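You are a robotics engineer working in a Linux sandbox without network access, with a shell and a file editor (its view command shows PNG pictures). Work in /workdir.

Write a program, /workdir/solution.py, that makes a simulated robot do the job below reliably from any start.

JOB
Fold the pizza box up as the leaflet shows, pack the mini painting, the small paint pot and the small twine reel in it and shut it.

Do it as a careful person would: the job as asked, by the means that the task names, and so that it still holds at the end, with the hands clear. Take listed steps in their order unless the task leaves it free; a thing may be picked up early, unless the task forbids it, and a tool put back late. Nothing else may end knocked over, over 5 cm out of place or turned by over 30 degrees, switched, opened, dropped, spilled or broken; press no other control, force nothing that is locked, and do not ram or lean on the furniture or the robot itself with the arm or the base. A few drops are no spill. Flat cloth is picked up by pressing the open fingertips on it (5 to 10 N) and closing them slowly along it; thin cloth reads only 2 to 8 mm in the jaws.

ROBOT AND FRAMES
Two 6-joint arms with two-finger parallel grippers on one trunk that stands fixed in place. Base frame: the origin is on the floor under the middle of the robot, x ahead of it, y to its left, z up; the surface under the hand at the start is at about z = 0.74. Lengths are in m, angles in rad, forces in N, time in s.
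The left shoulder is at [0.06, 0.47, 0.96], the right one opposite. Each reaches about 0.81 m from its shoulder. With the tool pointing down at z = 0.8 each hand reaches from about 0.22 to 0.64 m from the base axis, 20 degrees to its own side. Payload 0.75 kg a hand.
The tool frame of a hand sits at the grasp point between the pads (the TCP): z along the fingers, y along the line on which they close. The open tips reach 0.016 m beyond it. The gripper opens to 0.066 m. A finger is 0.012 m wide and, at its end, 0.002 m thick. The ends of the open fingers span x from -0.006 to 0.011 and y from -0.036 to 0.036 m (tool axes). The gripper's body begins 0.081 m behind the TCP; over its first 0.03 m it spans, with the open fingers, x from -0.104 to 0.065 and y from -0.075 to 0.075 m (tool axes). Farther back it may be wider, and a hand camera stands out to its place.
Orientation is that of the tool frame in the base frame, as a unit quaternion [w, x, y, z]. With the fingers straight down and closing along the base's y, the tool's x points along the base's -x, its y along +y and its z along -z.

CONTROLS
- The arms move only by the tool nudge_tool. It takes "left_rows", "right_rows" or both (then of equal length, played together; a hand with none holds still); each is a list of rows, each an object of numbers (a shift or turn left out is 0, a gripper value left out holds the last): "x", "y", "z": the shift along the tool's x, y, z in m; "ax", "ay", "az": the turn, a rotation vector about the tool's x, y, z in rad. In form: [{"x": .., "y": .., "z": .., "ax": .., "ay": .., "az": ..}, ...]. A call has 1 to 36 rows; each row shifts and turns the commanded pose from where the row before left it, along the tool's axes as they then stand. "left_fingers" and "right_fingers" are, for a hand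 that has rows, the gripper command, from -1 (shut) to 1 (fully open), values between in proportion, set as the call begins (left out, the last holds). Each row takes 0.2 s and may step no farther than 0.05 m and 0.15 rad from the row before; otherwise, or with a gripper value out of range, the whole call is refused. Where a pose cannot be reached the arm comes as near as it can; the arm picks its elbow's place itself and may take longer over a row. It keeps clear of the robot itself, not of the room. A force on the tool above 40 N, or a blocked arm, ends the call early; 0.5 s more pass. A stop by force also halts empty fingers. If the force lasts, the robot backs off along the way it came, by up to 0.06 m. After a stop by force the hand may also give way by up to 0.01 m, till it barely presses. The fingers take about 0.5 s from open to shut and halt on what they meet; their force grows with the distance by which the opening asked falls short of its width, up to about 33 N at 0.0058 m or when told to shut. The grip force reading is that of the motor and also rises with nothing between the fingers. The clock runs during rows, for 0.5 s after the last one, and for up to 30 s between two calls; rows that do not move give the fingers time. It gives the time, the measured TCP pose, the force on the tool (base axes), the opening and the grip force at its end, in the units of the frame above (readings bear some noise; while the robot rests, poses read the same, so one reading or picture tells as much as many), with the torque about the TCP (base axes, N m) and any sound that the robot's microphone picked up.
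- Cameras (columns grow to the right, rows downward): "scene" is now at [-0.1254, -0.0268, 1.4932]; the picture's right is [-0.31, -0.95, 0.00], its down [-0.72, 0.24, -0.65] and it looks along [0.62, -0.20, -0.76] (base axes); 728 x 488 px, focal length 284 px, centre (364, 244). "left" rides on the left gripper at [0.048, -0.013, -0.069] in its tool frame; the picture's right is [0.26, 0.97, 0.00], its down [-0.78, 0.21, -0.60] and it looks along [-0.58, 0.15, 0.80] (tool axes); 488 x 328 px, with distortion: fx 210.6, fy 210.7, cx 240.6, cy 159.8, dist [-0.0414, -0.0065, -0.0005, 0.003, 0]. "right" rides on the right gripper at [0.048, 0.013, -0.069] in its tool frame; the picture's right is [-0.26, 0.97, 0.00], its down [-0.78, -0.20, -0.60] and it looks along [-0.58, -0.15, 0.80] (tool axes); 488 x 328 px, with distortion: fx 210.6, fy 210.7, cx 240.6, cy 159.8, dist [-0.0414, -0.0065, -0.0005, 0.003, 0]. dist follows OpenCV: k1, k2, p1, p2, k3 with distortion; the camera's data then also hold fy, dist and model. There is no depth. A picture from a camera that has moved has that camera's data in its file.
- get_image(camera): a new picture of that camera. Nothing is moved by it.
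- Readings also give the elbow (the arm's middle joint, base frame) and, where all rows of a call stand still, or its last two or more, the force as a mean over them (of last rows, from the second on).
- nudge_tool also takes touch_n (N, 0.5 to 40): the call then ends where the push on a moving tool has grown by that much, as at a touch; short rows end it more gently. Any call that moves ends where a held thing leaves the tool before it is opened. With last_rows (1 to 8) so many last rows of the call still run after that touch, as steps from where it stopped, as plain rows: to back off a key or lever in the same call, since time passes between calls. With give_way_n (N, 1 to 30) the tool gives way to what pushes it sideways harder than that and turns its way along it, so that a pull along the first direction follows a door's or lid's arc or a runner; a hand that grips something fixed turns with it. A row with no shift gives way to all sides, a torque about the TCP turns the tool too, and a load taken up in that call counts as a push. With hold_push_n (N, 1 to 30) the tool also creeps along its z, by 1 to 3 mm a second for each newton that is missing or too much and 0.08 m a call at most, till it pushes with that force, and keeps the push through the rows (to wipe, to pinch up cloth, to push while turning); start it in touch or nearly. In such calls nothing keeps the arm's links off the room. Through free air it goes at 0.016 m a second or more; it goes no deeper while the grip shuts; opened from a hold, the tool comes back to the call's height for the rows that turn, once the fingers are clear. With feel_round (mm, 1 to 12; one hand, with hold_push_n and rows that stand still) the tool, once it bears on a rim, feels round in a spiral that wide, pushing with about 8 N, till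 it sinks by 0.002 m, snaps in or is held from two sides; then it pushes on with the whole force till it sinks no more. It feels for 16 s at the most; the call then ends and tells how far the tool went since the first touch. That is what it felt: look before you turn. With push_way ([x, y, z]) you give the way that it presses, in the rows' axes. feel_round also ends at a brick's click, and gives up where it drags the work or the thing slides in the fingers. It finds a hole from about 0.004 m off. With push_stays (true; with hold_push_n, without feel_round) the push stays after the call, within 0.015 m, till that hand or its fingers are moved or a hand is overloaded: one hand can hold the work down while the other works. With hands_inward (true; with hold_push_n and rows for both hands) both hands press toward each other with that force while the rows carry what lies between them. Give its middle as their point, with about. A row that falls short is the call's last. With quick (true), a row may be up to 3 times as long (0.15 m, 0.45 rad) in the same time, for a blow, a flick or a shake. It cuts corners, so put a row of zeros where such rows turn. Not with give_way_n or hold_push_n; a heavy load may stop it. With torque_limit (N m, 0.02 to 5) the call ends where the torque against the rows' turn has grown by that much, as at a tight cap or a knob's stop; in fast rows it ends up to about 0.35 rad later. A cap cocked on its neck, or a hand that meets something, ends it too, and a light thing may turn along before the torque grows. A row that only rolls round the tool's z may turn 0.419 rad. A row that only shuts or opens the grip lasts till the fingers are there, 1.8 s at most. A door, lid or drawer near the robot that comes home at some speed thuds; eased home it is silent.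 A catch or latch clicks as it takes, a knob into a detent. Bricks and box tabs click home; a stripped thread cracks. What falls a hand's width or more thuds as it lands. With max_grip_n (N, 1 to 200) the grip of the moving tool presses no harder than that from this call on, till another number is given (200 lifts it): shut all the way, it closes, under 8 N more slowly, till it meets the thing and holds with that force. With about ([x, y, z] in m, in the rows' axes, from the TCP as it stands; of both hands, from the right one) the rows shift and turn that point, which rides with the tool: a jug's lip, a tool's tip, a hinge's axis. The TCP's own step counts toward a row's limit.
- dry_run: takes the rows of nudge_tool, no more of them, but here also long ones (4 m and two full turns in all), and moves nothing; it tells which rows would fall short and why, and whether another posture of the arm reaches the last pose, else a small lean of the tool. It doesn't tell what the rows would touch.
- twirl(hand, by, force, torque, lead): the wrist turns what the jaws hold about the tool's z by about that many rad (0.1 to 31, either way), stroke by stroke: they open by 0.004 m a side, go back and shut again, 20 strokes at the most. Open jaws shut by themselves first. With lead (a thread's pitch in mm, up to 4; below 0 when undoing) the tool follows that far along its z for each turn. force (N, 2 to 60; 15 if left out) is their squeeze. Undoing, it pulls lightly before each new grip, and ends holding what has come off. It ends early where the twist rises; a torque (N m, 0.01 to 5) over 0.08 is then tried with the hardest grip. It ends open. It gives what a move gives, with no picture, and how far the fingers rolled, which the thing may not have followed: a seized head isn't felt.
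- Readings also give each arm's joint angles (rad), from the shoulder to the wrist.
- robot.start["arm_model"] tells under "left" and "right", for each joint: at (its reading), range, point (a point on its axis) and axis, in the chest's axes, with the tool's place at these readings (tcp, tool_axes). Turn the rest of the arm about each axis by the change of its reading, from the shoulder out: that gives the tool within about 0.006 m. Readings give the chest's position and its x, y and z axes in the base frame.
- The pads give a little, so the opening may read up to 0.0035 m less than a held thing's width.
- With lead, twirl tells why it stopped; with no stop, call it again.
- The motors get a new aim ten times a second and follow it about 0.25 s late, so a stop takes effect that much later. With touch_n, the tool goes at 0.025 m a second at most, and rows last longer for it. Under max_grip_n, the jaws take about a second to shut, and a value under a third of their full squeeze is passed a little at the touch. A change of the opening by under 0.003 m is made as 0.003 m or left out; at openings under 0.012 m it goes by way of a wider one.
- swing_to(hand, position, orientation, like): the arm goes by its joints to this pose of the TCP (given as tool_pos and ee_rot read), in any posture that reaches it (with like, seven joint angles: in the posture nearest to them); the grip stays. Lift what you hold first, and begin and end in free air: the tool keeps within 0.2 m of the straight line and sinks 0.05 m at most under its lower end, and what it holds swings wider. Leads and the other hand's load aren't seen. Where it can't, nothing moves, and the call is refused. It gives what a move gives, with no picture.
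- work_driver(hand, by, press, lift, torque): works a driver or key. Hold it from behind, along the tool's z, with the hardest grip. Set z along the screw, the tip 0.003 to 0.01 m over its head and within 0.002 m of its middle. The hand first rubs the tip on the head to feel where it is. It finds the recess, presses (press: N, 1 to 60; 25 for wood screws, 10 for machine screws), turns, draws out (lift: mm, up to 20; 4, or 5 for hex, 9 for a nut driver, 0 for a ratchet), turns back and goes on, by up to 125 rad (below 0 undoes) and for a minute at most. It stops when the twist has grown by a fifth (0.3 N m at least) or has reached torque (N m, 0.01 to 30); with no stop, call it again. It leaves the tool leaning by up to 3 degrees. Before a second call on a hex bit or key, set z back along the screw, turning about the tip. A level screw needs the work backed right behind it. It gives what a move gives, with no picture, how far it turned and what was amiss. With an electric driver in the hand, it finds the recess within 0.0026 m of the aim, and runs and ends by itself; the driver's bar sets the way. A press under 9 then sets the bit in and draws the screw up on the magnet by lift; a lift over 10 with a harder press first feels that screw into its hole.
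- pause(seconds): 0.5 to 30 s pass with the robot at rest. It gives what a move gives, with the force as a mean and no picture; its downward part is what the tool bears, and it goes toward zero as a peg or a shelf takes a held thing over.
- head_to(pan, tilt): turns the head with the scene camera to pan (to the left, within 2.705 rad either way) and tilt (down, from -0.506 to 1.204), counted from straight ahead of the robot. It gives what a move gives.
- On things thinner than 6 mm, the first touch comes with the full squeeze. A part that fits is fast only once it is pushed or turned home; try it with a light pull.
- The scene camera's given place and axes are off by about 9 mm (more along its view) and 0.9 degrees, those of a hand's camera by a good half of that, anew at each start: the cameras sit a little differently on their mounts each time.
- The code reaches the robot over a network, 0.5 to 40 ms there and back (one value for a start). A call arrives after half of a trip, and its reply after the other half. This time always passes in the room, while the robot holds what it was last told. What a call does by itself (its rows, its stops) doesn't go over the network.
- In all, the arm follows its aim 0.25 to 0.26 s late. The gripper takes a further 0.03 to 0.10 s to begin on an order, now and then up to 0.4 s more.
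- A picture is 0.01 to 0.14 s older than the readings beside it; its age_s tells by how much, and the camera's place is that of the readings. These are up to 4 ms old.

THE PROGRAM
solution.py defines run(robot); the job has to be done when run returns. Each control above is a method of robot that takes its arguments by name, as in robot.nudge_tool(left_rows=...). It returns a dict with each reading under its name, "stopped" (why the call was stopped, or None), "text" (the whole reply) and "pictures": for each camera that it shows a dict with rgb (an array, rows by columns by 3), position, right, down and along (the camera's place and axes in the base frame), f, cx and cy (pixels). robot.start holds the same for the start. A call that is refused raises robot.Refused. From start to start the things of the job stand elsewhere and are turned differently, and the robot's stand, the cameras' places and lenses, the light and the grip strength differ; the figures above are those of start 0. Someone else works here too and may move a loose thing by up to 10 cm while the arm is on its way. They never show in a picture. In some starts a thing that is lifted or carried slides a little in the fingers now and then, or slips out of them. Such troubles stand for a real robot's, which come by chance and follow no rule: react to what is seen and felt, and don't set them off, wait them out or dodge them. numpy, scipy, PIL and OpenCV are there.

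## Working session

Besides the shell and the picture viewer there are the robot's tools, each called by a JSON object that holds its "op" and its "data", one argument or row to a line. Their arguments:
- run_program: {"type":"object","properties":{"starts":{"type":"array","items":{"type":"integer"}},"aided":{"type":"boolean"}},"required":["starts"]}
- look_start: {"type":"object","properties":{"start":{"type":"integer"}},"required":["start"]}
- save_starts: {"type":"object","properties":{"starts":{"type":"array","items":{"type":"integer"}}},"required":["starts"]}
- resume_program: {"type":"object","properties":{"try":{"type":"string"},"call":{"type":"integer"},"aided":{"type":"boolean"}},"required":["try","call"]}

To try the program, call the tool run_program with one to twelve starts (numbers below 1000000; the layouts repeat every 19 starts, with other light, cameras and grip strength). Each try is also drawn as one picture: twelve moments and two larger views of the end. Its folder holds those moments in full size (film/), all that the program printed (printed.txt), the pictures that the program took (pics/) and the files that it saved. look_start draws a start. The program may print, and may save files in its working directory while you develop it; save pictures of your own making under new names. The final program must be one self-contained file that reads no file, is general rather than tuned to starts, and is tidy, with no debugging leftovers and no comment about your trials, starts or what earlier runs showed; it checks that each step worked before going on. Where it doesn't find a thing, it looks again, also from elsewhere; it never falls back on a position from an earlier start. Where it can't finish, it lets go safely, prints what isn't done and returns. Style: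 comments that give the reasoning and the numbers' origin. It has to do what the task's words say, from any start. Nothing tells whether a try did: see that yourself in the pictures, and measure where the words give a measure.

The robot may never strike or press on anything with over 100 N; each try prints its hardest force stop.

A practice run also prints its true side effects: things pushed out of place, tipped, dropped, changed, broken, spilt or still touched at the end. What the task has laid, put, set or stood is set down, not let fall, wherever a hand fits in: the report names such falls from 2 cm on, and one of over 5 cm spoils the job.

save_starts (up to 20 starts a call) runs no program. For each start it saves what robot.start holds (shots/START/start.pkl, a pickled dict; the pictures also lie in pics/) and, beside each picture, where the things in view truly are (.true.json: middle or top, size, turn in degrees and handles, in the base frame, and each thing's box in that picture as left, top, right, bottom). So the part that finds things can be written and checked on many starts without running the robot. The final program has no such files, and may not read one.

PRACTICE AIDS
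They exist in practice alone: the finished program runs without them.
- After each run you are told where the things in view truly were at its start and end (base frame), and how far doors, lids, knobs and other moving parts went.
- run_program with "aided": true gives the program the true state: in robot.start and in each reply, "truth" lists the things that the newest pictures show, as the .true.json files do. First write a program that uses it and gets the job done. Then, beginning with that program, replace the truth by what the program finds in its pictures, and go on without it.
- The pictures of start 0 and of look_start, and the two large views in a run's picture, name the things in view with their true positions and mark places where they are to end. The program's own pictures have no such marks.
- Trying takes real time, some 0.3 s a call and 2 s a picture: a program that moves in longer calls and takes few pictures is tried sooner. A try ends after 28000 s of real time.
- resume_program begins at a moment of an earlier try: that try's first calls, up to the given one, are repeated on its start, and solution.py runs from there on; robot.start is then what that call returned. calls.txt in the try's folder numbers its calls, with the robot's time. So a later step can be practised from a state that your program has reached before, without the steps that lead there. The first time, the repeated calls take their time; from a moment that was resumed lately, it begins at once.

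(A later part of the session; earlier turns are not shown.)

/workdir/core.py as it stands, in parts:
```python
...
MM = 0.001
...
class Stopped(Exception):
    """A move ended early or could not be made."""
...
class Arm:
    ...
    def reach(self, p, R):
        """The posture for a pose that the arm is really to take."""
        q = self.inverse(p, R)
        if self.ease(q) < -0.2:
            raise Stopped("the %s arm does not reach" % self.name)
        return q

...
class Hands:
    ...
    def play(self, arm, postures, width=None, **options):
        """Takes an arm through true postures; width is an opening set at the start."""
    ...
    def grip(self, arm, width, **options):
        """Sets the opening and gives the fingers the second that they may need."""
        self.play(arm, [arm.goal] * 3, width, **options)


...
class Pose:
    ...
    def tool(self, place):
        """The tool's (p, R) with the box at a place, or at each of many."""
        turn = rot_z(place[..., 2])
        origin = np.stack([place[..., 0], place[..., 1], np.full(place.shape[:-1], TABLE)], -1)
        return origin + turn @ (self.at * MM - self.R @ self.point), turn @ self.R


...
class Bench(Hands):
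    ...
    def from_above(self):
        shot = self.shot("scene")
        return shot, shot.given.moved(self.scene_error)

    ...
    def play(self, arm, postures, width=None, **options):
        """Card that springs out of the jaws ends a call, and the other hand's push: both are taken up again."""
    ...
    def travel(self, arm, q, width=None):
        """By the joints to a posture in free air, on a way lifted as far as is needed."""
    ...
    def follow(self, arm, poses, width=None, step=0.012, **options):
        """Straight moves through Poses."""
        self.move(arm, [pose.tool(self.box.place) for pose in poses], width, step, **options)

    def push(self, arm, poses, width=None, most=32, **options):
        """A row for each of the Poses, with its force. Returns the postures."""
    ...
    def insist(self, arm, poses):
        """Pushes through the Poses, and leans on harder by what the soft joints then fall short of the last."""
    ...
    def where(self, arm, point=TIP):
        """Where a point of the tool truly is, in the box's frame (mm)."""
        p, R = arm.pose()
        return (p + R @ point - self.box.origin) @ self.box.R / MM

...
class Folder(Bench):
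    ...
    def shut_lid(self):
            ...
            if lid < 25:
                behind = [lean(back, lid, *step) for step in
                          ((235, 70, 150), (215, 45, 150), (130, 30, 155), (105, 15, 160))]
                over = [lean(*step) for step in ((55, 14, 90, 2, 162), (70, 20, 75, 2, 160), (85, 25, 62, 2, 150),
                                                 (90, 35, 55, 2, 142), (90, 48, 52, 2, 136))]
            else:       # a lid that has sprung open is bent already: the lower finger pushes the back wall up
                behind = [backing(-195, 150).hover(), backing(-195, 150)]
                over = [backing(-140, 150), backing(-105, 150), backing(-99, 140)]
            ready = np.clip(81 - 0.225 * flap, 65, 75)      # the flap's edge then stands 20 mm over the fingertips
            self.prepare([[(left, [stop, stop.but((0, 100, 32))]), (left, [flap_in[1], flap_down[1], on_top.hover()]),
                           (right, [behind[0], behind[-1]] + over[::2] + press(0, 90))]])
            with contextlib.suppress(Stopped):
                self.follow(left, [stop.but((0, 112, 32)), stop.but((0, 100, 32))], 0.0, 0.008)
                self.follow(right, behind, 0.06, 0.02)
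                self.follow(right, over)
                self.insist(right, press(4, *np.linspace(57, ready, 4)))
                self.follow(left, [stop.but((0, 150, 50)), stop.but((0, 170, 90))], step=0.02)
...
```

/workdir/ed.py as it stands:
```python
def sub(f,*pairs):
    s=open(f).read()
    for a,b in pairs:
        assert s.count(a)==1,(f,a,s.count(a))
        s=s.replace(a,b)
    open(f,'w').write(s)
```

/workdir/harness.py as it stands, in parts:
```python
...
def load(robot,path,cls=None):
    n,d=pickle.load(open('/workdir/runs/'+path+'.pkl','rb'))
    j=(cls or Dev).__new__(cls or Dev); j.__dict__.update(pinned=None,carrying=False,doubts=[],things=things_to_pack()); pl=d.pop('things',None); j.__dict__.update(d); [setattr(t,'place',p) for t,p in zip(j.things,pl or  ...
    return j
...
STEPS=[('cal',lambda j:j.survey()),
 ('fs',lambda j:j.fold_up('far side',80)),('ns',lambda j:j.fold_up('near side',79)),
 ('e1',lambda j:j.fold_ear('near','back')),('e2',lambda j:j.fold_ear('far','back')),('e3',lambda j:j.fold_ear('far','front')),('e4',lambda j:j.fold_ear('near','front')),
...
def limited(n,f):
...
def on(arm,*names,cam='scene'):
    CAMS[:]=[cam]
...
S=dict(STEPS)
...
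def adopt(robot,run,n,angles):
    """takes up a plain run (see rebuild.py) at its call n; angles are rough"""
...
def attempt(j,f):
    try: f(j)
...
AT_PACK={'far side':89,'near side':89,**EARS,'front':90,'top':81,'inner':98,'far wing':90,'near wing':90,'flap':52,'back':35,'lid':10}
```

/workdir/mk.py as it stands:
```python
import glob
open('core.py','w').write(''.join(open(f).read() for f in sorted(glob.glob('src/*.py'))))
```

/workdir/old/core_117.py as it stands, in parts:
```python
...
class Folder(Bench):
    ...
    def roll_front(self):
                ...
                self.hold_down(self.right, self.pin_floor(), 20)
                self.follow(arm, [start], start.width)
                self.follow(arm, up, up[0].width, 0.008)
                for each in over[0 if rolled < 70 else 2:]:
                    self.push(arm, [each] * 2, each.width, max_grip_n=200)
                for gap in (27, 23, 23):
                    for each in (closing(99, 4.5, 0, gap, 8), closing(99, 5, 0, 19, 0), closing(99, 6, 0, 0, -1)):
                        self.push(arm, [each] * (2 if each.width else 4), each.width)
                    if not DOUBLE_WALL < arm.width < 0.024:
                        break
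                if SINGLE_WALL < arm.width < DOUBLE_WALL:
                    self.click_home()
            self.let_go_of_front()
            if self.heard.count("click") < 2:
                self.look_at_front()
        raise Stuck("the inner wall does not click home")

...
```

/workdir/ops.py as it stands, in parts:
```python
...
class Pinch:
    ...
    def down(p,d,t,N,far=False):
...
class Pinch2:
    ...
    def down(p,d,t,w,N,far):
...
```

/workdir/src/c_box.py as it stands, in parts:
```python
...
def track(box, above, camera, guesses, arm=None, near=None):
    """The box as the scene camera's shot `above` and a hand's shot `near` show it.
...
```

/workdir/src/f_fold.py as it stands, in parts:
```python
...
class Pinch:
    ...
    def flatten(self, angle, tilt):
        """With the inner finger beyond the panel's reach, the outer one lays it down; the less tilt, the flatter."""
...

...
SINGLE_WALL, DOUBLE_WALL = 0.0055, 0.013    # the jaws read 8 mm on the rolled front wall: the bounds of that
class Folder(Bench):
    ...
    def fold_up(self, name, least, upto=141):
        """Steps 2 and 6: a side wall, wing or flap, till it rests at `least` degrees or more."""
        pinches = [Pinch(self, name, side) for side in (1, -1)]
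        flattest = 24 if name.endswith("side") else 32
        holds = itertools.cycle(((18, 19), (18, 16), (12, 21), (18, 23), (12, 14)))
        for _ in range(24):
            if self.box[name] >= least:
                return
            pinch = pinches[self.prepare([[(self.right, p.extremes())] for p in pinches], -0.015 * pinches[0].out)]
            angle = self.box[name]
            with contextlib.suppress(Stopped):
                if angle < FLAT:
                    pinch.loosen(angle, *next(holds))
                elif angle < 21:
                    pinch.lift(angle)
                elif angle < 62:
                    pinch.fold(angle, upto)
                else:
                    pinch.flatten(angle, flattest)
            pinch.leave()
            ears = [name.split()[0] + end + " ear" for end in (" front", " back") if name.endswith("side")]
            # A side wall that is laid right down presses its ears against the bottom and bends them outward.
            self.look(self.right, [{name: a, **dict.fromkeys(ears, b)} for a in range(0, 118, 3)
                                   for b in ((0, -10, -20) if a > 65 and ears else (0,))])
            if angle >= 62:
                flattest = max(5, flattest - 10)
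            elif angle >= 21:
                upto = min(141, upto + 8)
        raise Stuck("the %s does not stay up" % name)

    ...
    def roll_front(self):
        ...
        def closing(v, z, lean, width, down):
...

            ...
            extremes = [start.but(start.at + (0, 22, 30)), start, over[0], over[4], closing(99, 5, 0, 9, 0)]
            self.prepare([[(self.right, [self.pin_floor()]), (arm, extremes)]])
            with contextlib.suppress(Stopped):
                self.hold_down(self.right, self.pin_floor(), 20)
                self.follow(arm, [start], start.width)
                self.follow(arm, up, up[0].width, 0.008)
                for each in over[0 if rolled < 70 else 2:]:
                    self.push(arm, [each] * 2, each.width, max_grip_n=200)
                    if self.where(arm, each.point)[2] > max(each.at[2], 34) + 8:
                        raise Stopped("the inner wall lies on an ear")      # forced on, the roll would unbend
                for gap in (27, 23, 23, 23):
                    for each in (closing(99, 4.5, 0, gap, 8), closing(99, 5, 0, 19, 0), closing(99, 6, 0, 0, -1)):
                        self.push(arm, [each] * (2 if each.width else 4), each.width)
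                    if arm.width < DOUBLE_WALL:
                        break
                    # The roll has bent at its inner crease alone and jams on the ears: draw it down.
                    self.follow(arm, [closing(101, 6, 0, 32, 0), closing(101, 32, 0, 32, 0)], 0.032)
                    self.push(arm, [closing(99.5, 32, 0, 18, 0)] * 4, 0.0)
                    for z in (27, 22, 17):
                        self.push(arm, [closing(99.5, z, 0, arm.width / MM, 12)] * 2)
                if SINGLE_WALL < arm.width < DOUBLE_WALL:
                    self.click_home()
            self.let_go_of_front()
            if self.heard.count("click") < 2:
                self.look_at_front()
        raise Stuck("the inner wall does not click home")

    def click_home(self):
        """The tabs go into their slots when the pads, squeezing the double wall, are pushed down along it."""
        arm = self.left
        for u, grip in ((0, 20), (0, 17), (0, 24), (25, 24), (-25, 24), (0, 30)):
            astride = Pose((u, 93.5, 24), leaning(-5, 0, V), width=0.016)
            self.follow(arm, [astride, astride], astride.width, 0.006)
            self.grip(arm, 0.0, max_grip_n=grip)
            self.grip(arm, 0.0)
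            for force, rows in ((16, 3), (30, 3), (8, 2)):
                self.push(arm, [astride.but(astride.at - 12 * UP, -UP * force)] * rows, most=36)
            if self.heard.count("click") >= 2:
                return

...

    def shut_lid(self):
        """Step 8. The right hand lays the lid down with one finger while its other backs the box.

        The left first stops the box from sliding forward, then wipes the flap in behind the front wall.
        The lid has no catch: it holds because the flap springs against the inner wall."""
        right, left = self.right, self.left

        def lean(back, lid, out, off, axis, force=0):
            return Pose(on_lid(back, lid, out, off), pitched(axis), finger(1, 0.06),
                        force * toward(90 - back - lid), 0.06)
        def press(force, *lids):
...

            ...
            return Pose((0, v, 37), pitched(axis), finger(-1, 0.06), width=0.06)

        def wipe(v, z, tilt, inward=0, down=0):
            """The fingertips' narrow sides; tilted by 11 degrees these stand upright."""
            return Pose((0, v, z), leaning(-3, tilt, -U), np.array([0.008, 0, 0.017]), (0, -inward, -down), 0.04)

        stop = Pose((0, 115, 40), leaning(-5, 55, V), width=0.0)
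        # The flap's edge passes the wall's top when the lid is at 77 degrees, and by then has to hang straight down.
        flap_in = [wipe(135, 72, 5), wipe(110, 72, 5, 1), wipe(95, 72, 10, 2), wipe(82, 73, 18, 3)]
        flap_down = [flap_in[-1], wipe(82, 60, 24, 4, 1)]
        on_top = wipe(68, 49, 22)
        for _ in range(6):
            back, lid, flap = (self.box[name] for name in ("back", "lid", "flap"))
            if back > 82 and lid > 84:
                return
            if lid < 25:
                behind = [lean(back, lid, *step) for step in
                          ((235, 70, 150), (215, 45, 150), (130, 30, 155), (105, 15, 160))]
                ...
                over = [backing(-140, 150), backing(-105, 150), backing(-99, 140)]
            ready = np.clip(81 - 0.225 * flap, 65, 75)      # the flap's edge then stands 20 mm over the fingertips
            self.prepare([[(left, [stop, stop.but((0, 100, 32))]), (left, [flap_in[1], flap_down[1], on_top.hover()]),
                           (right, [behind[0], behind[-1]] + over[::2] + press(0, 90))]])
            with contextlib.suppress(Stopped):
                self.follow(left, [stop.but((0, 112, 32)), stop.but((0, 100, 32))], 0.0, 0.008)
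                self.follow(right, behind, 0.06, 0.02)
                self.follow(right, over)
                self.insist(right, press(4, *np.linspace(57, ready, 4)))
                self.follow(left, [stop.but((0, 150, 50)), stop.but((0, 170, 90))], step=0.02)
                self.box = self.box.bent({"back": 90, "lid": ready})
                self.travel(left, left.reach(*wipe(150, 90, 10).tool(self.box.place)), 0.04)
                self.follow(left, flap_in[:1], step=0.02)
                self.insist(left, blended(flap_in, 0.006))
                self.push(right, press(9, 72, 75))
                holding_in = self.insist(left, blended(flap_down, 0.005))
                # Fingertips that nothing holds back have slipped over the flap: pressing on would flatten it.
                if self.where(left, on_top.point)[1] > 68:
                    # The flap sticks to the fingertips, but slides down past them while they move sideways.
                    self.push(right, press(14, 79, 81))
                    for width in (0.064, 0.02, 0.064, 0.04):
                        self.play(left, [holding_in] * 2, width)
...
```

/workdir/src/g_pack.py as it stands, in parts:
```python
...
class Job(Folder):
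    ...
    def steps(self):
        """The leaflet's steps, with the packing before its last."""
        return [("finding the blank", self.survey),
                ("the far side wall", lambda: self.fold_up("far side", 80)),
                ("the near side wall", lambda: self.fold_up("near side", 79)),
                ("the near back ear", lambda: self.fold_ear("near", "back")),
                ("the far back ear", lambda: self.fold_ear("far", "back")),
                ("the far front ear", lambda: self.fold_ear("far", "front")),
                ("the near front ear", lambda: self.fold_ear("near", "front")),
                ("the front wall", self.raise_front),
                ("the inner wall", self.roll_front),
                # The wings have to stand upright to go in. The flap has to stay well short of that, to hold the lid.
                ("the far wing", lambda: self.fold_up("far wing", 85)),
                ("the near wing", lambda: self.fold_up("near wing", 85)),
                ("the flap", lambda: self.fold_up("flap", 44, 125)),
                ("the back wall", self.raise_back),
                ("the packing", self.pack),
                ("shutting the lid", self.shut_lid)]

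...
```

```bash
cd /workdir; cat > /tmp/e2.py <<'E'
import sys; sys.path.insert(0,'/workdir')
from ed import sub
sub('src/f_fold.py',
("""                    if self.where(arm, each.point)[2] > max(each.at[2], 34) + 8:
                        raise Stopped("the inner wall lies on an ear")      # forced on, the roll would unbend
                for gap in (27, 23, 23, 23):
""","""                    # Forced down on an ear that is not in its place, the inner wall would lever the roll open.
                    if each.at[2] < 35 and self.where(arm, each.point)[2] > each.at[2] + 8:
                        raise Stopped("the inner wall lies on an ear")
                for gap in (27, 23, 23):
"""),
("""                    if arm.width < DOUBLE_WALL:
                        break
                    # The roll has bent at its inner crease alone and jams on the ears: draw it down.
                    self.follow(arm, [closing(101, 6, 0, 32, 0), closing(101, 32, 0, 32, 0)], 0.032)
                    self.push(arm, [closing(99.5, 32, 0, 18, 0)] * 4, 0.0)
                    for z in (27, 22, 17):
                        self.push(arm, [closing(99.5, z, 0, arm.width / MM, 12)] * 2)
""","""                    if not DOUBLE_WALL < arm.width < 0.024:
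                        break
"""),
("""            self.follow(arm, [astride, astride], astride.width, 0.006)
""","""            self.grip(arm, astride.width)
            self.follow(arm, [astride, astride], step=0.006)
"""),
("""        flattest = 24 if name.endswith("side") else 32
""","""        flattest = 16 if name.endswith("side") else 22
        unflattened = least > 62    # a wing's angle is seen only roughly: so one that looks upright is laid flat too
"""),
("""            if self.box[name] >= least:
                return
            pinch =""","""            if self.box[name] >= least and not unflattened:
                return
            pinch ="""),
("""                    pinch.flatten(angle, flattest)
""","""                    pinch.flatten(min(angle, 85), flattest)
                    unflattened = False
"""),
("""        flap_in = [wipe(135, 72, 5), wipe(110, 72, 5, 1), wipe(95, 72, 10, 2), wipe(82, 73, 18, 3)]
""","""        flap_in = [wipe(135, 60, 5), wipe(110, 60, 5, 1), wipe(97, 61, 10, 2), wipe(88, 66, 14, 3), wipe(82, 73, 18, 3)]
"""),
("""                self.insist(right, press(4, *np.linspace(57, ready, 4)))
""","""                self.insist(right, press(2, *np.linspace(57, ready, 4)))
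"""),
("""                self.travel(left, left.reach(*wipe(150, 90, 10).tool(self.box.place)), 0.04)
""","""                self.travel(left, left.reach(*wipe(150, 90, 10).tool(self.box.place)), 0.04)
                self.lid_angle()
"""),
("""    def shut_lid(self):
""","""    def lid_angle(self):
        \"\"\"The angle at which the right hand holds the lid, as seen from above; None if that is not clear.\"\"\"
        guesses = [{"back": back, "lid": lid} for back in (84, 90) for lid in range(52, 90, 3)]
        box, _, share = track(self.box, *self.from_above(), guesses)
        return box["back"] + box["lid"] - 90 if share > 0.6 else None

    def shut_lid(self):
"""),
)
sub('src/g_pack.py',('"far side", 80)','"far side", 83)'),('"near side", 79)','"near side", 83)'))
sub('harness.py',("'far side',80)","'far side',83)"),("'near side',79)","'near side',83)"))
E
python3 /tmp/e2.py; python3 mk.py; sed -n 140,330p src/c_box.py; cat > solution.py <<'E'
import sys; sys.path.insert(0,'/workdir')
from harness import *
def run(robot):
    j=adopt(robot,'117_start206',784,AT_PACK); on('both','shut_lid',cam='scene'); attempt(j,limited(1,S['lid']))
E
```

```text
    """1 where a picture shows card and -1 where it shows something else; dark or unseen spots abstain."""
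    light, tint = rgb.mean(-1), tint_of(rgb)
    card = (light > 0.2) & (tint > CARD_TINT) & (tint < 0.33) & (rgb[..., 1] < 0.94 * rgb[..., 0])
    return card.astype(float) - ((light > 0.5) & (tint < 0.05))


def covered(votes, camera, box):
    """The sum of the votes in the box's silhouette."""
    mask = np.zeros(votes.shape, np.uint8)
    for k, outline in enumerate(OUTLINES):
        corners = camera.project(box.points(outline, [k] * len(outline)))
        cv2.fillPoly(mask, [np.round(corners * 16).astype(np.int32)], 1, shift=4)
    return votes[mask > 0].sum()


def find_box(shot, camera, states, turns, reach):
    """Rough place of the box within `reach` m, by matching its outline on a top view; also the fit.

    states are boxes at the place expected, folded in each way that it may be."""
    cell, half, box = 0.004, 115, states[0]
    steps = np.arange(-reach - 0.4, reach + 0.4, cell)
    xs, ys = box.place[0] + steps, box.place[1] + steps
    votes = card_votes(level_view(shot.rgb, camera, xs, ys, TABLE + CARD))
    corners = np.vstack(OUTLINES), np.repeat(np.arange(len(NAMES)), [len(each) for each in OUTLINES])
    shapes = {}
    for turn in box.place[2] + np.radians(turns):
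        bands = []
        for state in states:
            points = Box([*box.place[:2], turn], state.angles).points(*corners)
            shadow = camera.on_level(camera.project(points), TABLE + CARD) - box.origin
            shape = drawn([shadow[corners[1] == k] for k in range(len(NAMES))], cell, half)
            bands.append(ringed(shape, 3) - cv2.erode(shape, disc(3)))
        shapes[turn] = np.where(np.ptp(bands, axis=0) == 0, bands[0], 0)    # only what all states share
    place, fit = best_match(votes, xs, ys, shapes)
    return Box(place, box.angles), fit


def edge_frames(camera, points, ahead):
    """Pixels of edge points, with each edge's direction and normal in the picture."""
    at = camera.project(points)
    tangent = unit(camera.project(ahead) - at)
    return at, tangent, np.column_stack([tangent[:, 1], -tangent[:, 0]])


class Matches:
    """The box's edges as found in a shot, within `reach` px of where the camera should see them."""

    def __init__(self, shot, camera, box, reach, panels=ALL_PANELS):
        parts = [self.borders(shot, camera, box, reach, panels)]
        if shot.name != "scene" and reach <= 8:         # creases are faint: trust them only when close
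            parts.append(self.creases(shot, camera, box, reach, panels))
        flat, owners, pixels, normals, heights, stakes = (np.concatenate(part) for part in zip(*parts))
        found = heights > 0.06
        self.flat, self.owners = flat[found], owners[found]
        self.pixels, self.normals = pixels[found], normals[found]
        self.stakes, self.missed = stakes[found], stakes[~found].sum()  # what it counts if an edge is not there

    @staticmethod
    def in_view(shot, camera, box, samples, panels):
        flat, step, owners = (column[panels[samples[2]]] for column in samples)
        points = box.points(flat, owners)
        seen = shot.shows(camera.project(points)) & (camera.depth(points) > 0.03)
        return flat[seen], owners[seen], points[seen], box.points(flat + step, owners)[seen]

    def borders(self, shot, camera, box, reach, panels):
        flat, owners, points, ahead = self.in_view(shot, camera, box, EDGES, panels)
        # An edge is a border where a ray 0.5 mm to one side meets its panel, and rays 0.5 mm and
        # 3 px to the other side go on for at least 6 mm.
        rays = points - camera.t
        far = np.linalg.norm(rays, axis=1)
        aside = unit(np.cross(ahead - points, rays))
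        (met_a, far_a), (met_b, far_b) = (box.cast(camera.t, rays + aside * s) for s in (0.0005, -0.0005))
        past = 1 + 0.006 / far
        out_a = (met_b == owners) & (far_a > past) & (met_a != owners)
        use = np.flatnonzero(out_a | (met_a == owners) & (far_b > past) & (met_b != owners))
        outside = (aside * np.where(out_a, 3, -3)[:, None] * (far / camera.lens[0])[:, None])[use]
        behind, beyond = box.cast(camera.t, rays[use] + outside)
        wide = beyond > past[use]
        use, outside, on_card = use[wide], outside[wide], behind[wide] >= 0
        at, tangent, normal = edge_frames(camera, points[use], ahead[use])
        normal *= np.sign(((camera.project(points[use] + outside) - at) * normal).sum(1))[:, None]

        steps = np.arange(-reach - 3, reach + 3.1, 0.5)
        light, tint = (profiles(image, at, tangent, normal, steps) for image in (shot.light, shot.tint))
        inner, outer = light[:, 4:-8], light[:, 8:-4]
        card_in, card_out = tint[:, :-12] > CARD_TINT, tint[:, 12:] > CARD_TINT
        # In the card's shadow the table is no lighter than the card, but still not brown.
        step = np.maximum(outer - inner, 0) + tint[:, 4:-8] - tint[:, 8:-4]
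        on_table = step * (card_in & ~card_out & (light[:, 12:] > 0.35))
        shaded = 0.7 * np.abs(outer - inner) / (outer + inner + 0.2) * (card_in & card_out)
        shift, height = peaks(np.where(on_card[:, None], shaded, on_table), steps[6:-6])
        # Card before card often shows no edge, and the robot (dark and grey) may hide any.
        middle = len(steps) // 2
        hidden = ((light < 0.45) & (tint < CARD_TINT))[:, [middle - 6, middle + 6]].any(1)
        return flat[use], owners[use], at + normal * shift[:, None], normal, height, np.where(on_card, 0.2, 1) * ~hidden

    def creases(self, shot, camera, box, reach, panels):
        flat, owners, points, ahead = self.in_view(shot, camera, box, CREASES, panels & (abs(box.angles) < 8))
        rays = points - camera.t
        use = (box.cast(camera.t, rays)[1] > 0.97) & ((rays * box.turns[owners][:, :, 2]).sum(1) < 0)
        at, tangent, normal = edge_frames(camera, points[use], ahead[use])
        steps = np.arange(-reach - 4, reach + 4.1, 0.5)
        light, tint = (profiles(image, at, tangent, normal, steps) for image in (shot.light, shot.tint))
        valley = np.minimum(light[:, :-16], light[:, 16:]) - light[:, 8:-8]
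        shift, height = peaks(3 * valley * (np.minimum(tint[:, :-16], tint[:, 16:]) > CARD_TINT), steps[8:-8])
        return flat[use], owners[use], at + normal * shift[:, None], normal, height, np.zeros(len(at))

    def misfit(self, camera, box):
        return ((camera.project(box.points(self.flat, self.owners)) - self.pixels) * self.normals).sum(1)

    def tally(self, camera, box, within=1.0):
        """How many edge points are where they should be, and how many are not."""
        good = np.abs(self.misfit(camera, box)) < within
        return np.array([good.sum(), self.missed + self.stakes[~good].sum()])


def fit_camera_to_box(shot, camera, box, reaches):
    """The camera's pose as the box shows it, and the number of edge points that agree."""
    for reach in reaches:
        found = Matches(shot, camera, box, reach)
        spread = np.r_[[0.02] * 3, [0.1] * 3] / max(1, reach / 4)
        camera = camera.moved(robust_fit(lambda x: (found.misfit(camera.moved(x), box), x / spread),
                                         np.zeros(6), max(0.4, reach / 6), 6))
    return camera, found.tally(camera, box)[0]


def match_fingers(shot, camera, reach):
    """Finds the hand's own fingers (dark on light); camera is given in the tool frame."""
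    points, directions, sides = finger_outline(shot.width)
    at, tangent, normal = edge_frames(camera, points, points + directions * MM)
    normal = -normal * sides[:, None]
    steps = np.arange(-reach - 2, reach + 2.1, 0.5)
    light = profiles(shot.light, at, tangent, normal, steps)
    shift, height = peaks((light[:, 6:-2] - light[:, 2:-6]) * (light[:, :-8] < 0.45), steps[4:-4])
    found = height > 0.12
    return points[found], (at + normal * shift[:, None])[found], normal[found]


def fingers_in(shots, camera, reach):
    """The function that tells how far the fingers in the shots lie from where a camera sees them."""
    points, pixels, normals = map(np.concatenate, zip(*[match_fingers(s, camera, reach) for s in shots]))
    return lambda camera: ((camera.project(points) - pixels) * normals).sum(1)


# Expected errors (given: about 9 mm and 0.9 degrees for the scene camera, half of that for a
# hand's, 2 to 6 degrees for the hand), per pixel of misfit. After the survey a joint's error
# still changes by some thousandths of a radian from posture to posture.
SCENE_SPREAD = np.r_[[0.009] * 3, [0.016] * 3]
MOUNT_SPREAD = SCENE_SPREAD * 0.6
JOINT_SPREAD = np.array([0.03, 0.015, 0.015, 0.06, 0.06, 0.06])
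JOINT_PLAY = np.array([0.003, 0.002, 0.002, 0.003, 0.003, 0.003])
SHARED = 0.3        # the points in a hand's picture share their errors, so they count as far fewer


def fit_mount(arm, shots):
    """Where the hand's camera sits, as the fingers in its pictures show it."""
    fits = []
    for dx, dy in ((0, 0), (5, 0), (-5, 0), (0, 5), (0, -5)):
        x = np.array([dx, dy, 0, 0, 0, 0]) * MM
        for reach in (20, 10, 5, 2):
            misfit = fingers_in(shots, arm.given_camera.moved(x), reach)
            x = robust_fit(lambda x: (misfit(arm.given_camera.moved(x)), x / MOUNT_SPREAD),
                           x, max(0.4, reach / 6), 6)
        fits.append(((np.abs(misfit(arm.given_camera.moved(x))) < 0.7).sum(), x))
    return max(fits, key=lambda fit: fit[0])[1]


def calibrate(arms, above, camera, box, views):
    """Fits the flat blank's place, the scene camera and both arms' errors to all pictures at once.

    views holds (a hand's shot, its camera as the blank shows it). Sets the arms' errors and
    returns the scene camera's error, the box and the median misfit in px."""
    found = [(shot, Matches(shot, seen, box, 2)) for shot, seen in views]
    from_above = Matches(above, camera, box, 2)
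    fingers = [fingers_in([s for s, _ in views if s.name == arm.name], arm.given_camera.moved(arm.mount), 2)
               for arm in arms.values()]

    def residuals(x):
        box, scene = Box(x[:3]), x[3:9]
        r, prior = [from_above.misfit(above.given.moved(scene), box)], [scene / SCENE_SPREAD]
        for arm, misfit, own in zip(arms.values(), fingers, x[9:].reshape(-1, 12)):
            arm.usual_offsets, arm.mount = own[:6], own[6:]
            r.append(2 * misfit(arm.given_camera.moved(arm.mount)))
            r += [SHARED * matches.misfit(arm.camera(shot.joints + own[:6]), box)
                  for shot, matches in found if shot.name == arm.name]
            prior += [own[:6] / JOINT_SPREAD, arm.mount / MOUNT_SPREAD]
        return np.concatenate(r), np.concatenate(prior)

    x = np.concatenate([box.place, camera.t - above.given.t, rotvec(camera.R @ above.given.R.T)]
                       + [np.r_[arm.usual_offsets, arm.mount] for arm in arms.values()])
    for scale in (5, 0.6):
```

{"op": "resume_program", "data": {
  "try": "117_start206",
  "call": 784,
  "aided": true
}}

```text
start 206: the program ran to its end; ended at 1212 s after 61 calls; force stops 0; side effects: none; picture: runs/127_start206/film.png
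truly, at the start (base frame, m): pizza box middle [0.347, -0.064, 0.741], turned -171.0 degrees; mini painting middle [0.573, 0.232, 0.752], turned -118.0 degrees; pizza box inside top [0.348, -0.066, 0.743], turned -171.0 degrees; small paint pot middle [0.494, 0.275, 0.754], turned -118.0 degrees; small twine reel middle [0.426, 0.312, 0.754], turned -118.0 degrees; pizza box front wall middle [0.329, 0.056, 0.741], turned to -0.0 degrees (shut 90.0, open 0.0); pizza box left side middle [0.462, -0.047, 0.741], turned to 0.0 degrees (shut 90.0, open 0.0); pizza box wall top middle [0.325, 0.083, 0.741], turned to -0.0 degrees (shut 90.0, open 0.0); pizza box right side middle [0.233, -0.081, 0.741], turned to 0.0 degrees (shut 90.0, open 0.0); pizza box left front ear middle [0.443, 0.074, 0.741], turned to -0.0 degrees (shut 90.0, open 0.0); pizza box back wall middle [0.365, -0.183, 0.741], turned to -0.0 degrees (shut 90.0, open 0.0); pizza box inner wall middle [0.321, 0.109, 0.741], turned to 0.0 degrees (shut 90.0, open 0.0); pizza box right front ear middle [0.215, 0.04, 0.741], turned to -0.0 degrees (shut 90.0, open 0.0); pizza box left back ear middle [0.479, -0.166, 0.741], turned to 0.0 degrees (shut 90.0, open 0.0); pizza box right back ear middle [0.251, -0.2, 0.741], turned to 0.0 degrees (shut 90.0, open 0.0); kit tray middle [0.503, 0.27, 0.745], turned -118.0 degrees
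truly, at the end (base frame, m): pizza box middle [0.338, -0.034, 0.741], turned 171.0 degrees; mini painting middle [0.299, -0.061, 0.751], turned 172.0 degrees; pizza box inside top [0.337, -0.036, 0.743], turned 171.0 degrees; small paint pot middle [0.366, -0.067, 0.753], turned 113.0 degrees; small twine reel middle [0.35, 0.012, 0.753], turned -6.0 degrees; yellow t-shirt middle [0.515, 0.505, 0.762], its own corners (two of the hem, then the upper outer ends) [[0.566, 0.528, 0.743], [0.511, 0.499, 0.742], [0.483, 0.567, 0.741], [0.559, 0.39, 0.741]], the middle of its top edge [0.47, 0.47, 0.742], 22% lying open; kit tray middle [0.503, 0.27, 0.745], turned -118.0 degrees
truly, parts that move: pizza box front wall turns from 90 (shut) to 0 (open) degrees: -0 at the start, -0 to 89.5 on the way, 89.5 at the end; pizza box left side turns from 90 (shut) to 0 (open) degrees: 0 at the start, 0 to 89.6 on the way, 89.6 at the end; pizza box wall top turns from 90 (shut) to 0 (open) degrees: -0 at the start, -0 to 82 on the way, 82 at the end; pizza box right side turns from 90 (shut) to 0 (open) degrees: 0 at the start, 0 to 89.6 on the way, 89.6 at the end; pizza box left front ear turns from 90 (shut) to 0 (open) degrees: -0 at the start, -0 to -0 on the way, -0 at the end; pizza box back wall turns from 90 (shut) to 0 (open) degrees: -0 at the start, -0 to 90.7 on the way, 88.4 at the end; pizza box inner wall turns from 90 (shut) to 0 (open) degrees: 0 at the start, 0 to 97.5 on the way, 97.1 at the end; pizza box right front ear turns from 90 (shut) to 0 (open) degrees: -0 at the start, -0 to -0 on the way, -0 at the end
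FAILED Stuck('enough') 
[845] end fS=90 nS=90 fBE=91 nBE=91 F=90 T=82 I=97 B=88 L=94 fW=88 nW=88 P=86 [338. -34.  -9.]
```

```bash
cd /workdir; cut -c1-200 runs/127_*/log.txt
```

```text
adopted {'lid': 8.7, 'far wing': 87.0, 'near wing': 88.5, 'flap': 59.8}
[788] look - fBE=92 nBE=95 | at [343. -40.  -8.] err [0. 0. 0.] play 0 share 0.90 0.3s
[789] adopted L=9 fW=87 nW=88 P=60 [341. -37.  -7.]
   resync l [0. 0. 0.]
[793] look l  | at [343. -40.  -8.] err [0.4 0.  0.2] play 1 share 0.92 0.3s
   resync r [0. 0. 0.]
[798] look r  | at [342. -40.  -8.] err [-0.3 -0.1 -0.1] play 3 share 0.88 0.3s
[799] prepared shut_lid: 0 rooms [18.8] box 41.4 0.8s
  [800] shut_lid:1860 l [  2. 101.  32.] [  2. 101.  32.] miss [ 2.  1. -0.] w0 F [-4.  4.  3.] g21 |  box [-2.  3.  1.] z0
  [802] shut_lid:1861 r [   1. -225.   89.] [   1. -246.   32.] miss [ 1. -2. -0.] w60 F [-3. -1.  4.] g0 |  box [-2.  3.  1.] z0
  [804] shut_lid:1862 r [  3. -58.  90.] [  4. -99.  46.] miss [3. 1. 3.] w60 F [-2. -2. -1.] g1 | B=90.6 L=42.6 box [-1.  4.  1.] z0
  [806] insist:1238 r [  1. -50.  68.] [  -0. -101.   35.] miss [ 0. -1. -3.] w60 F [-2. -3.  5.] g1 | L=68.5 box [-2.  4.  1.] z0
  [808] shut_lid:1864 l [ -1. 171.  88.] [ -1. 171.  88.] miss [-1.  1. -2.] w0 F [ 6. -3. -5.] g21 |  box [-2.  4.  1.] z0
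[811] look - B=90 L=70 | at [343. -39.  -8.] err [ 0.9 -0.2 -0.1] play 0 share 0.86 0.5s
  [812] shut_lid:1868 l [-21. 141.  59.] [ 19. 141.  61.] miss [-1.  1.  0.] w40 F [-6.  6.  1.] g0 |  box [-2.  5.  1.] z0
  [814] insist:1238 l [-23.  86.  68.] [17. 87. 70.] miss [-3. -0. -3.] w40 F [ 8. -6. -7.] g0 | fBE=93.3 L=67.0 P=105.2 box [-1.  6.  1.] z0
  [816] shut_lid:1870 r [ -0. -50.  62.] [  -1. -104.   34.] miss [-1. -4. -3.] w60 F [-1. -7.  5.] g0 | fBE=92.0 B=88.1 L=78.1 P=110.3 box [-3.  4.  1.] z0
  [818] insist:1238 l [-28.  81.  52.] [12. 81. 54.] miss [-7. -6. -5.] w40 F [-0.  1.  3.] g0 | B=87.3 L=80.0 P=114.4 box [-3.  4.  1.] z0
  [820] shut_lid:1875 r [ -1. -50.  59.] [  -1. -105.   35.] miss [-1. -5. -1.] w60 F [-4. -9. 14.] g0 | nBE=91.6 B=88.2 L=81.7 box [-3.  4.  1.] z0
  [822] shut_lid:1877 l [-35.  84.  49.] [28. 86. 51.] miss [-4. -2. -7.] w63 F [0. 2. 3.] g0 | fBE=89.3 nBE=89.3 B=86.6 L=84.6 P=113.5 box [-4.  5.  2.] z0
  [824] shut_lid:1877 l [-23.  82.  49.] [-1. 82. 50.] miss [-12.  -5.  -8.] w22 F [-4.  7.  7.] g4 |  box [ 3.  2. -1.] z0
  [826] shut_lid:1877 l [-35.  84.  50.] [29. 86. 52.] miss [-3. -2. -7.] w63 F [1. 3. 4.] g0 |  box [-3.  5.  1.] z0
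  [828] shut_lid:1877 l [-29.  84.  49.] [12. 84. 51.] miss [-8. -3. -8.] w41 F [-5.  8.  3.] g3 |  box [ 0.  4. -0.] z0
  [830] insist:1238 r [  2. -51.  57.] [   1. -106.   34.] miss [ 1. -5. -2.] w60 F [-0. -8. 14.] g0 |  box [ 0.  4. -0.] z0
  [832] shut_lid:1879 l [-22. 126.  97.] [ 18. 126.  99.] miss [-2.  1. -1.] w40 F [ 1.  0. -5.] g0 | L=90.2 P=88.8 box [-5.  5. -1.] z0
  [834] insist:1238 r [ -5. -49.  48.] [  -4. -107.   32.] miss [-4. -4. -3.] w60 F [-5. -5.  7.] g1 | fBE=90.9 nBE=90.9 B=88.5 L=93.6 P=86.3 box [-5.  5. -1.] z0
  [836] shut_lid:1881 l [-22.  73.  56.] [18. 74. 58.] miss [-2.  1. -1.] w40 F [0. 1. 3.] g0 |  box [-5.  5. -1.] z0
  [838] shut_lid:1882 l [-23.  74.  47.] [17. 75. 48.] miss [-3.  2.  0.] w40 F [-0.  1.  9.] g0 |  box [-5.  5. -1.] z0
[844] look - nBE=96(+6) B=92(+3) L=90(-3) P=88 | at [339. -42.  -9.] err [-0.9 -5.4  0.6] play 0 share 0.84 2.2s
FAILED Stuck('enough') 
[845] end fS=90 nS=90 fBE=91 nBE=91 F=90 T=82 I=97 B=88 L=94 fW=88 nW=88 P=86 [338. -34.  -9.]
```

```bash
cd /workdir; cat > /tmp/e3.py <<'E'
import sys; sys.path.insert(0,'/workdir')
from ed import sub
sub('src/f_fold.py',
("""                self.insist(right, press(2, *np.linspace(57, ready, 4)))
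""","""                _, strain = self.insist(right, press(2, *np.linspace(57, ready, 4)))
"""),
("""                self.lid_angle()
""","""                # So near its crease, a millimetre of the finger's error is a degree of the lid's.
                too_far = self.lid_angle() - ready
                if abs(too_far) > 3:
                    better = press(0, ready - np.clip(too_far, -8, 12))[0]
                    self.play(right, [(right.reach(*better.tool(self.box.place)), strain)] * 2)
"""),
("""        \"\"\"The angle at which the right hand holds the lid, as seen from above; None if that is not clear.\"\"\"
""","""        \"\"\"The angle at which the right hand holds the lid, as seen from above; if that is not clear, as meant.\"\"\"
"""),
("""        return box["back"] + box["lid"] - 90 if share > 0.6 else None
""","""        return box["back"] + box["lid"] - 90 if share > 0.7 else self.box["lid"]
"""),
("""        flap_in = [wipe(135, 60, 5), wipe(110, 60, 5, 1), wipe(97, 61, 10, 2), wipe(88, 66, 14, 3), wipe(82, 73, 18, 3)]
""","""        flap_in = [wipe(*step) for step in
                   ((135, 60, 5), (110, 60, 5, 1), (97, 61, 10, 2), (88, 66, 14, 3), (82, 73, 18, 3))]
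"""),
("""the flap's edge then stands 20 mm over the fingertips""","""the flap's edge then stands 30 mm over the fingertips"""),
)
E
python3 /tmp/e3.py; python3 mk.py; awk 'length>120' core.py; cp core.py solution.py; python3 -c "import solution"
```

```text
(no output)
```

{"op": "run_program", "data": {
  "starts": [382,383,384,385,387,388,390,392,393,394,396,397]
}}

```text
start 382: the program ran to its end; ended at 1539 s after 1109 calls; force stops 14, the hardest at 46 N; side effects: none; picture: runs/128_start382/film.png
truly, at the start (base frame, m): pizza box middle [0.33, -0.053, 0.741], turned 157.0 degrees; mini painting middle [0.394, 0.238, 0.752], turned 107.0 degrees; pizza box inside top [0.33, -0.054, 0.743], turned 157.0 degrees; small paint pot middle [0.48, 0.264, 0.754], turned 107.0 degrees; small twine reel middle [0.555, 0.286, 0.754], turned 107.0 degrees; pizza box right side middle [0.223, -0.008, 0.741], turned to 0.0 degrees (shut 90.0, open 0.0); pizza box back wall middle [0.284, -0.164, 0.741], turned to -0.0 degrees (shut 90.0, open 0.0); pizza box front wall middle [0.376, 0.059, 0.741], turned to -0.0 degrees (shut 90.0, open 0.0); pizza box right back ear middle [0.178, -0.12, 0.741], turned to 0.0 degrees (shut 90.0, open 0.0); pizza box right front ear middle [0.27, 0.105, 0.741], turned to -0.0 degrees (shut 90.0, open 0.0); pizza box wall top middle [0.387, 0.084, 0.741], turned to -0.0 degrees (shut 90.0, open 0.0); pizza box left side middle [0.437, -0.097, 0.741], turned to 0.0 degrees (shut 90.0, open 0.0); pizza box inner wall middle [0.397, 0.109, 0.741], turned to 0.0 degrees (shut 90.0, open 0.0); pizza box left back ear middle [0.391, -0.208, 0.741], turned to 0.0 degrees (shut 90.0, open 0.0); pizza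 box left front ear middle [0.484, 0.016, 0.741], turned to -0.0 degrees (shut 90.0, open 0.0); pizza box lid middle [0.24, -0.271, 0.741], turned to 0.0 degrees (shut 90.0, open 0.0)
truly, at the end (base frame, m): pizza box middle [0.357, -0.087, 0.741], turned 179.0 degrees; mini painting middle [0.323, -0.124, 0.751], turned 177.0 degrees; pizza box inside top [0.357, -0.089, 0.743], turned 179.0 degrees; small paint pot middle [0.39, -0.115, 0.753], turned 30.0 degrees; small twine reel middle [0.36, -0.047, 0.753], turned 1.0 degrees; yellow t-shirt middle [0.515, 0.505, 0.762], its own corners (two of the hem, then the upper outer ends) [[0.565, 0.529, 0.743], [0.511, 0.5, 0.742], [0.482, 0.567, 0.741], [0.559, 0.39, 0.741]], the middle of its top edge [0.469, 0.47, 0.742], 22% lying open; kit tray middle [0.471, 0.261, 0.745], turned 107.0 degrees; pizza box right back ear middle [0.29, -0.179, 0.766], turned to 89.4 degrees (shut 90.0, open 0.0); pizza box back wall middle [0.355, -0.185, 0.766], turned to 87.5 degrees (shut 90.0, open 0.0)
truly, parts that move: pizza box right side turns from 90 (shut) to 0 (open) degrees: 0 at the start, 0 to 162.5 on the way, 89.8 at the end; pizza box back wall turns from 90 (shut) to 0 (open) degrees: -0 at the start, -0.5 to 90.7 on the way, 87.5 at the end; pizza box front wall turns from 90 (shut) to 0 (open) degrees: -0 at the start, -1.3 to 90.9 on the way, 89.4 at the end; pizza box right back ear turns from 90 (shut) to 0 (open) degrees: 0 at the start, -78.2 to 172 on the way, 89.4 at the end; pizza box right front ear turns from 90 (shut) to 0 (open) degrees: -0 at the start, -77.8 to 165.1 on the way, 89.6 at the end; pizza box wall top turns from 90 (shut) to 0 (open) degrees: -0 at the start, -0.2 to 97 on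 the way, 82.5 at the end; pizza box left side turns from 90 (shut) to 0 (open) degrees: 0 at the start, 0 to 149 on the way, 89.6 at the end; pizza box inner wall turns from 90 (shut) to 0 (open) degrees: 0 at the start, -0.2 to 110.7 on the way, 96.6 at the end
Done after 102 s: finding the blank
Done after 197 s: the far side wall
Done after 634 s: the near side wall
Done after 720 s: the near back ear
Done after 754 s: the far back ear
Done after 812 s: the far front ear
Done after 867 s: the near front ear
Done after 914 s: the front wall
Done after 976 s: the inner wall
Done after 1090 s: the far wing
Done after 1204 s: the near wing
Done after 1248 s: the flap
Done after 1342 s: the back wall
Done after 1454 s: the packing
Done after 1539 s: shutting the lid
The box is folded, packed and shut.

start 383: the program ran to its end; ended at 1387 s after 943 calls; force stops 5, the hardest at 42 N; side effects: none; picture: runs/128_start383/film.png
truly, at the start (base frame, m): pizza box middle [0.418, -0.153, 0.741], turned -171.0 degrees; mini painting middle [0.332, 0.159, 0.752], turned 97.0 degrees; pizza box inside top [0.418, -0.154, 0.743], turned -171.0 degrees; small paint pot middle [0.421, 0.169, 0.754], turned 97.0 degrees; small twine reel middle [0.499, 0.178, 0.754], turned 97.0 degrees; pizza box right front ear middle [0.285, -0.05, 0.741], turned to -0.0 degrees (shut 90.0, open 0.0); pizza box right side middle [0.304, -0.171, 0.741], turned to 0.0 degrees (shut 90.0, open 0.0); kit tray middle [0.411, 0.168, 0.745], turned 97.0 degrees; pizza box front wall middle [0.399, -0.033, 0.741], turned to -0.0 degrees (shut 90.0, open 0.0); pizza box wall top middle [0.395, -0.006, 0.741], turned to -0.0 degrees (shut 90.0, open 0.0); pizza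 box inner wall middle [0.391, 0.02, 0.741], turned to 0.0 degrees (shut 90.0, open 0.0); pizza box right back ear middle [0.322, -0.289, 0.741], turned to 0.0 degrees (shut 90.0, open 0.0); pizza box left front ear middle [0.513, -0.014, 0.741], turned to -0.0 degrees (shut 90.0, open 0.0); pizza box back wall middle [0.437, -0.272, 0.741], turned to -0.0 degrees (shut 90.0, open 0.0); pizza box left side middle [0.532, -0.135, 0.741], turned to 0.0 degrees (shut 90.0, open 0.0); yellow t-shirt middle [0.565, 0.405, 0.762], its own corners (two of the hem, then the upper outer ends) [[0.616, 0.428, 0.743], [0.561, 0.399, 0.742], [0.533, 0.467, 0.741], [0.609, 0.29, 0.741]], the middle of its top edge [0.52, 0.37, 0.742], 22% lying open
truly, at the end (base frame, m): pizza box middle [0.344, -0.15, 0.741], turned 177.0 degrees; mini painting middle [0.312, -0.177, 0.751], turned 176.0 degrees; pizza box inside top [0.344, -0.151, 0.743], turned 177.0 degrees; small paint pot middle [0.378, -0.174, 0.753], turned 48.0 degrees; small twine reel middle [0.354, -0.101, 0.753], turned 93.0 degrees; yellow t-shirt middle [0.565, 0.405, 0.762], its own corners (two of the hem, then the upper outer ends) [[0.616, 0.428, 0.743], [0.561, 0.399, 0.742], [0.533, 0.467, 0.741], [0.609, 0.29, 0.741]], the middle of its top edge [0.52, 0.37, 0.742], 22% lying open; pizza box back wall middle [0.339, -0.247, 0.766], turned to 87.6 degrees (shut 90.0, open 0.0); pizza box right back ear middle [0.275, -0.24, 0.765], turned to 89.4 degrees (shut 90.0, open 0.0); pizza box left back ear middle [0.404, -0.246, 0.766], turned to 89.5 degrees (shut 90.0, open 0.0)
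truly, parts that move: pizza box right front ear turns from 90 (shut) to 0 (open) degrees: -0 at the start, -74.4 to 165.4 on the way, 89.6 at the end; pizza box right side turns from 90 (shut) to 0 (open) degrees: 0 at the start, 0 to 161.4 on the way, 90 at the end; pizza box front wall turns from 90 (shut) to 0 (open) degrees: -0 at the start, -1.5 to 91 on the way, 89.5 at the end; pizza box wall top turns from 90 (shut) to 0 (open) degrees: -0 at the start, -0.2 to 97.4 on the way, 81.3 at the end; pizza box inner wall turns from 90 (shut) to 0 (open) degrees: 0 at the start, 0 to 110 on the way, 97.7 at the end; pizza box right back ear turns from 90 (shut) to 0 (open) degrees: 0 at the start, -74.9 to 172 on the way, 89.4 at the end; pizza box left front ear turns from 90 (shut) to 0 (open) degrees: -0 at the start, -38.7 to 165.7 on the way, 89.6 at the end; pizza box back wall turns from 90 (shut) to 0 (open) degrees: -0 at the start, -0.5 to 90.6 on the way, 87.6 at the end
Done after 87 s: finding the blank
Done after 224 s: the far side wall
Done after 397 s: the near side wall
Done after 458 s: the near back ear
Done after 493 s: the far back ear
Done after 554 s: the far front ear
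Done after 612 s: the near front ear
Done after 661 s: the front wall
Done after 726 s: the inner wall
Done after 843 s: the far wing
Done after 1004 s: the near wing
Done after 1086 s: the flap
Done after 1178 s: the back wall
Done after 1301 s: the packing
Done after 1387 s: shutting the lid
The box is folded, packed and shut.

start 384: the program ran to its end; ended at 1459 s after 1039 calls; force stops 7, the hardest at 44 N; side effects: none; picture: runs/128_start384/film.png
truly, at the start (base frame, m): pizza box middle [0.349, -0.105, 0.741], turned -168.0 degrees; mini painting middle [0.441, 0.211, 0.752], turned -85.0 degrees; pizza box inside top [0.349, -0.107, 0.743], turned -168.0 degrees; small paint pot middle [0.351, 0.203, 0.754], turned -85.0 degrees; small twine reel middle [0.273, 0.196, 0.754], turned -85.0 degrees; pizza box back wall middle [0.373, -0.223, 0.741], turned to -0.0 degrees (shut 90.0, open 0.0); pizza box left side middle [0.462, -0.082, 0.741], turned to 0.0 degrees (shut 90.0, open 0.0); pizza box left back ear middle [0.486, -0.199, 0.741], turned to 0.0 degrees (shut 90.0, open 0.0); pizza box right side middle [0.236, -0.129, 0.741], turned to 0.0 degrees (shut 90.0, open 0.0); pizza box right back ear middle [0.26, -0.246, 0.741], turned to 0.0 degrees (shut 90.0, open 0.0); pizza box front wall middle [0.325, 0.013, 0.741], turned to -0.0 degrees (shut 90.0, open 0.0); pizza box left front ear middle [0.437, 0.038, 0.741], turned to -0.0 degrees (shut 90.0, open 0.0); pizza box lid middle [0.397, -0.336, 0.741], turned to 0.0 degrees (shut 90.0, open 0.0); pizza box wall top middle [0.319, 0.04, 0.741], turned to -0.0 degrees (shut 90.0, open 0.0); pizza box left lid wing middle [0.501, -0.318, 0.741], turned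 to 0.0 degrees (shut 90.0, open 0.0); box leaflet middle [0.67, -0.123, 0.873], turned -79.0 degrees
truly, at the end (base frame, m): pizza box middle [0.339, -0.116, 0.741], turned 178.0 degrees; mini painting middle [0.31, -0.151, 0.751], turned 177.0 degrees; pizza box inside top [0.339, -0.117, 0.743], turned 178.0 degrees; small paint pot middle [0.374, -0.143, 0.753], turned 33.0 degrees; small twine reel middle [0.349, -0.074, 0.753], turned 64.0 degrees; yellow t-shirt middle [0.515, 0.455, 0.762], its own corners (two of the hem, then the upper outer ends) [[0.566, 0.478, 0.743], [0.511, 0.449, 0.742], [0.483, 0.517, 0.741], [0.559, 0.34, 0.741]], the middle of its top edge [0.47, 0.42, 0.742], 22% lying open; kit tray middle [0.361, 0.204, 0.745], turned -85.0 degrees; pizza box back wall middle [0.335, -0.213, 0.766], turned to 87.5 degrees (shut 90.0, open 0.0); pizza box right back ear middle [0.272, -0.207, 0.765], turned to 89.5 degrees (shut 90.0, open 0.0); pizza box left back ear middle [0.4, -0.211, 0.766], turned to 89.4 degrees (shut 90.0, open 0.0)
truly, parts that move: pizza box back wall turns from 90 (shut) to 0 (open) degrees: -0 at the start, -0.4 to 90.6 on the way, 87.5 at the end; pizza box left side turns from 90 (shut) to 0 (open) degrees: 0 at the start, 0 to 151.9 on the way, 89.6 at the end; pizza box left back ear turns from 90 (shut) to 0 (open) degrees: 0 at the start, -42.3 to 172 on the way, 89.4 at the end; pizza box right side turns from 90 (shut) to 0 (open) degrees: 0 at the start, 0 to 162.8 on the way, 91.3 at the end; pizza box right back ear turns from 90 (shut) to 0 (open) degrees: 0 at the start, -78.8 to 172 on the way, 89.5 at the end; pizza box front wall turns from 90 (shut) to 0 (open) degrees: -0 at the start,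 -1.6 to 90.7 on the way, 89.5 at the end; pizza box left front ear turns from 90 (shut) to 0 (open) degrees: -0 at the start, -41.9 to 164.7 on the way, 89.6 at the end; pizza box lid turns from 90 (shut) to 0 (open) degrees: 0 at the start, -2.1 to 94.6 on the way, 94.5 at the end
Done after 94 s: finding the blank
Done after 211 s: the far side wall
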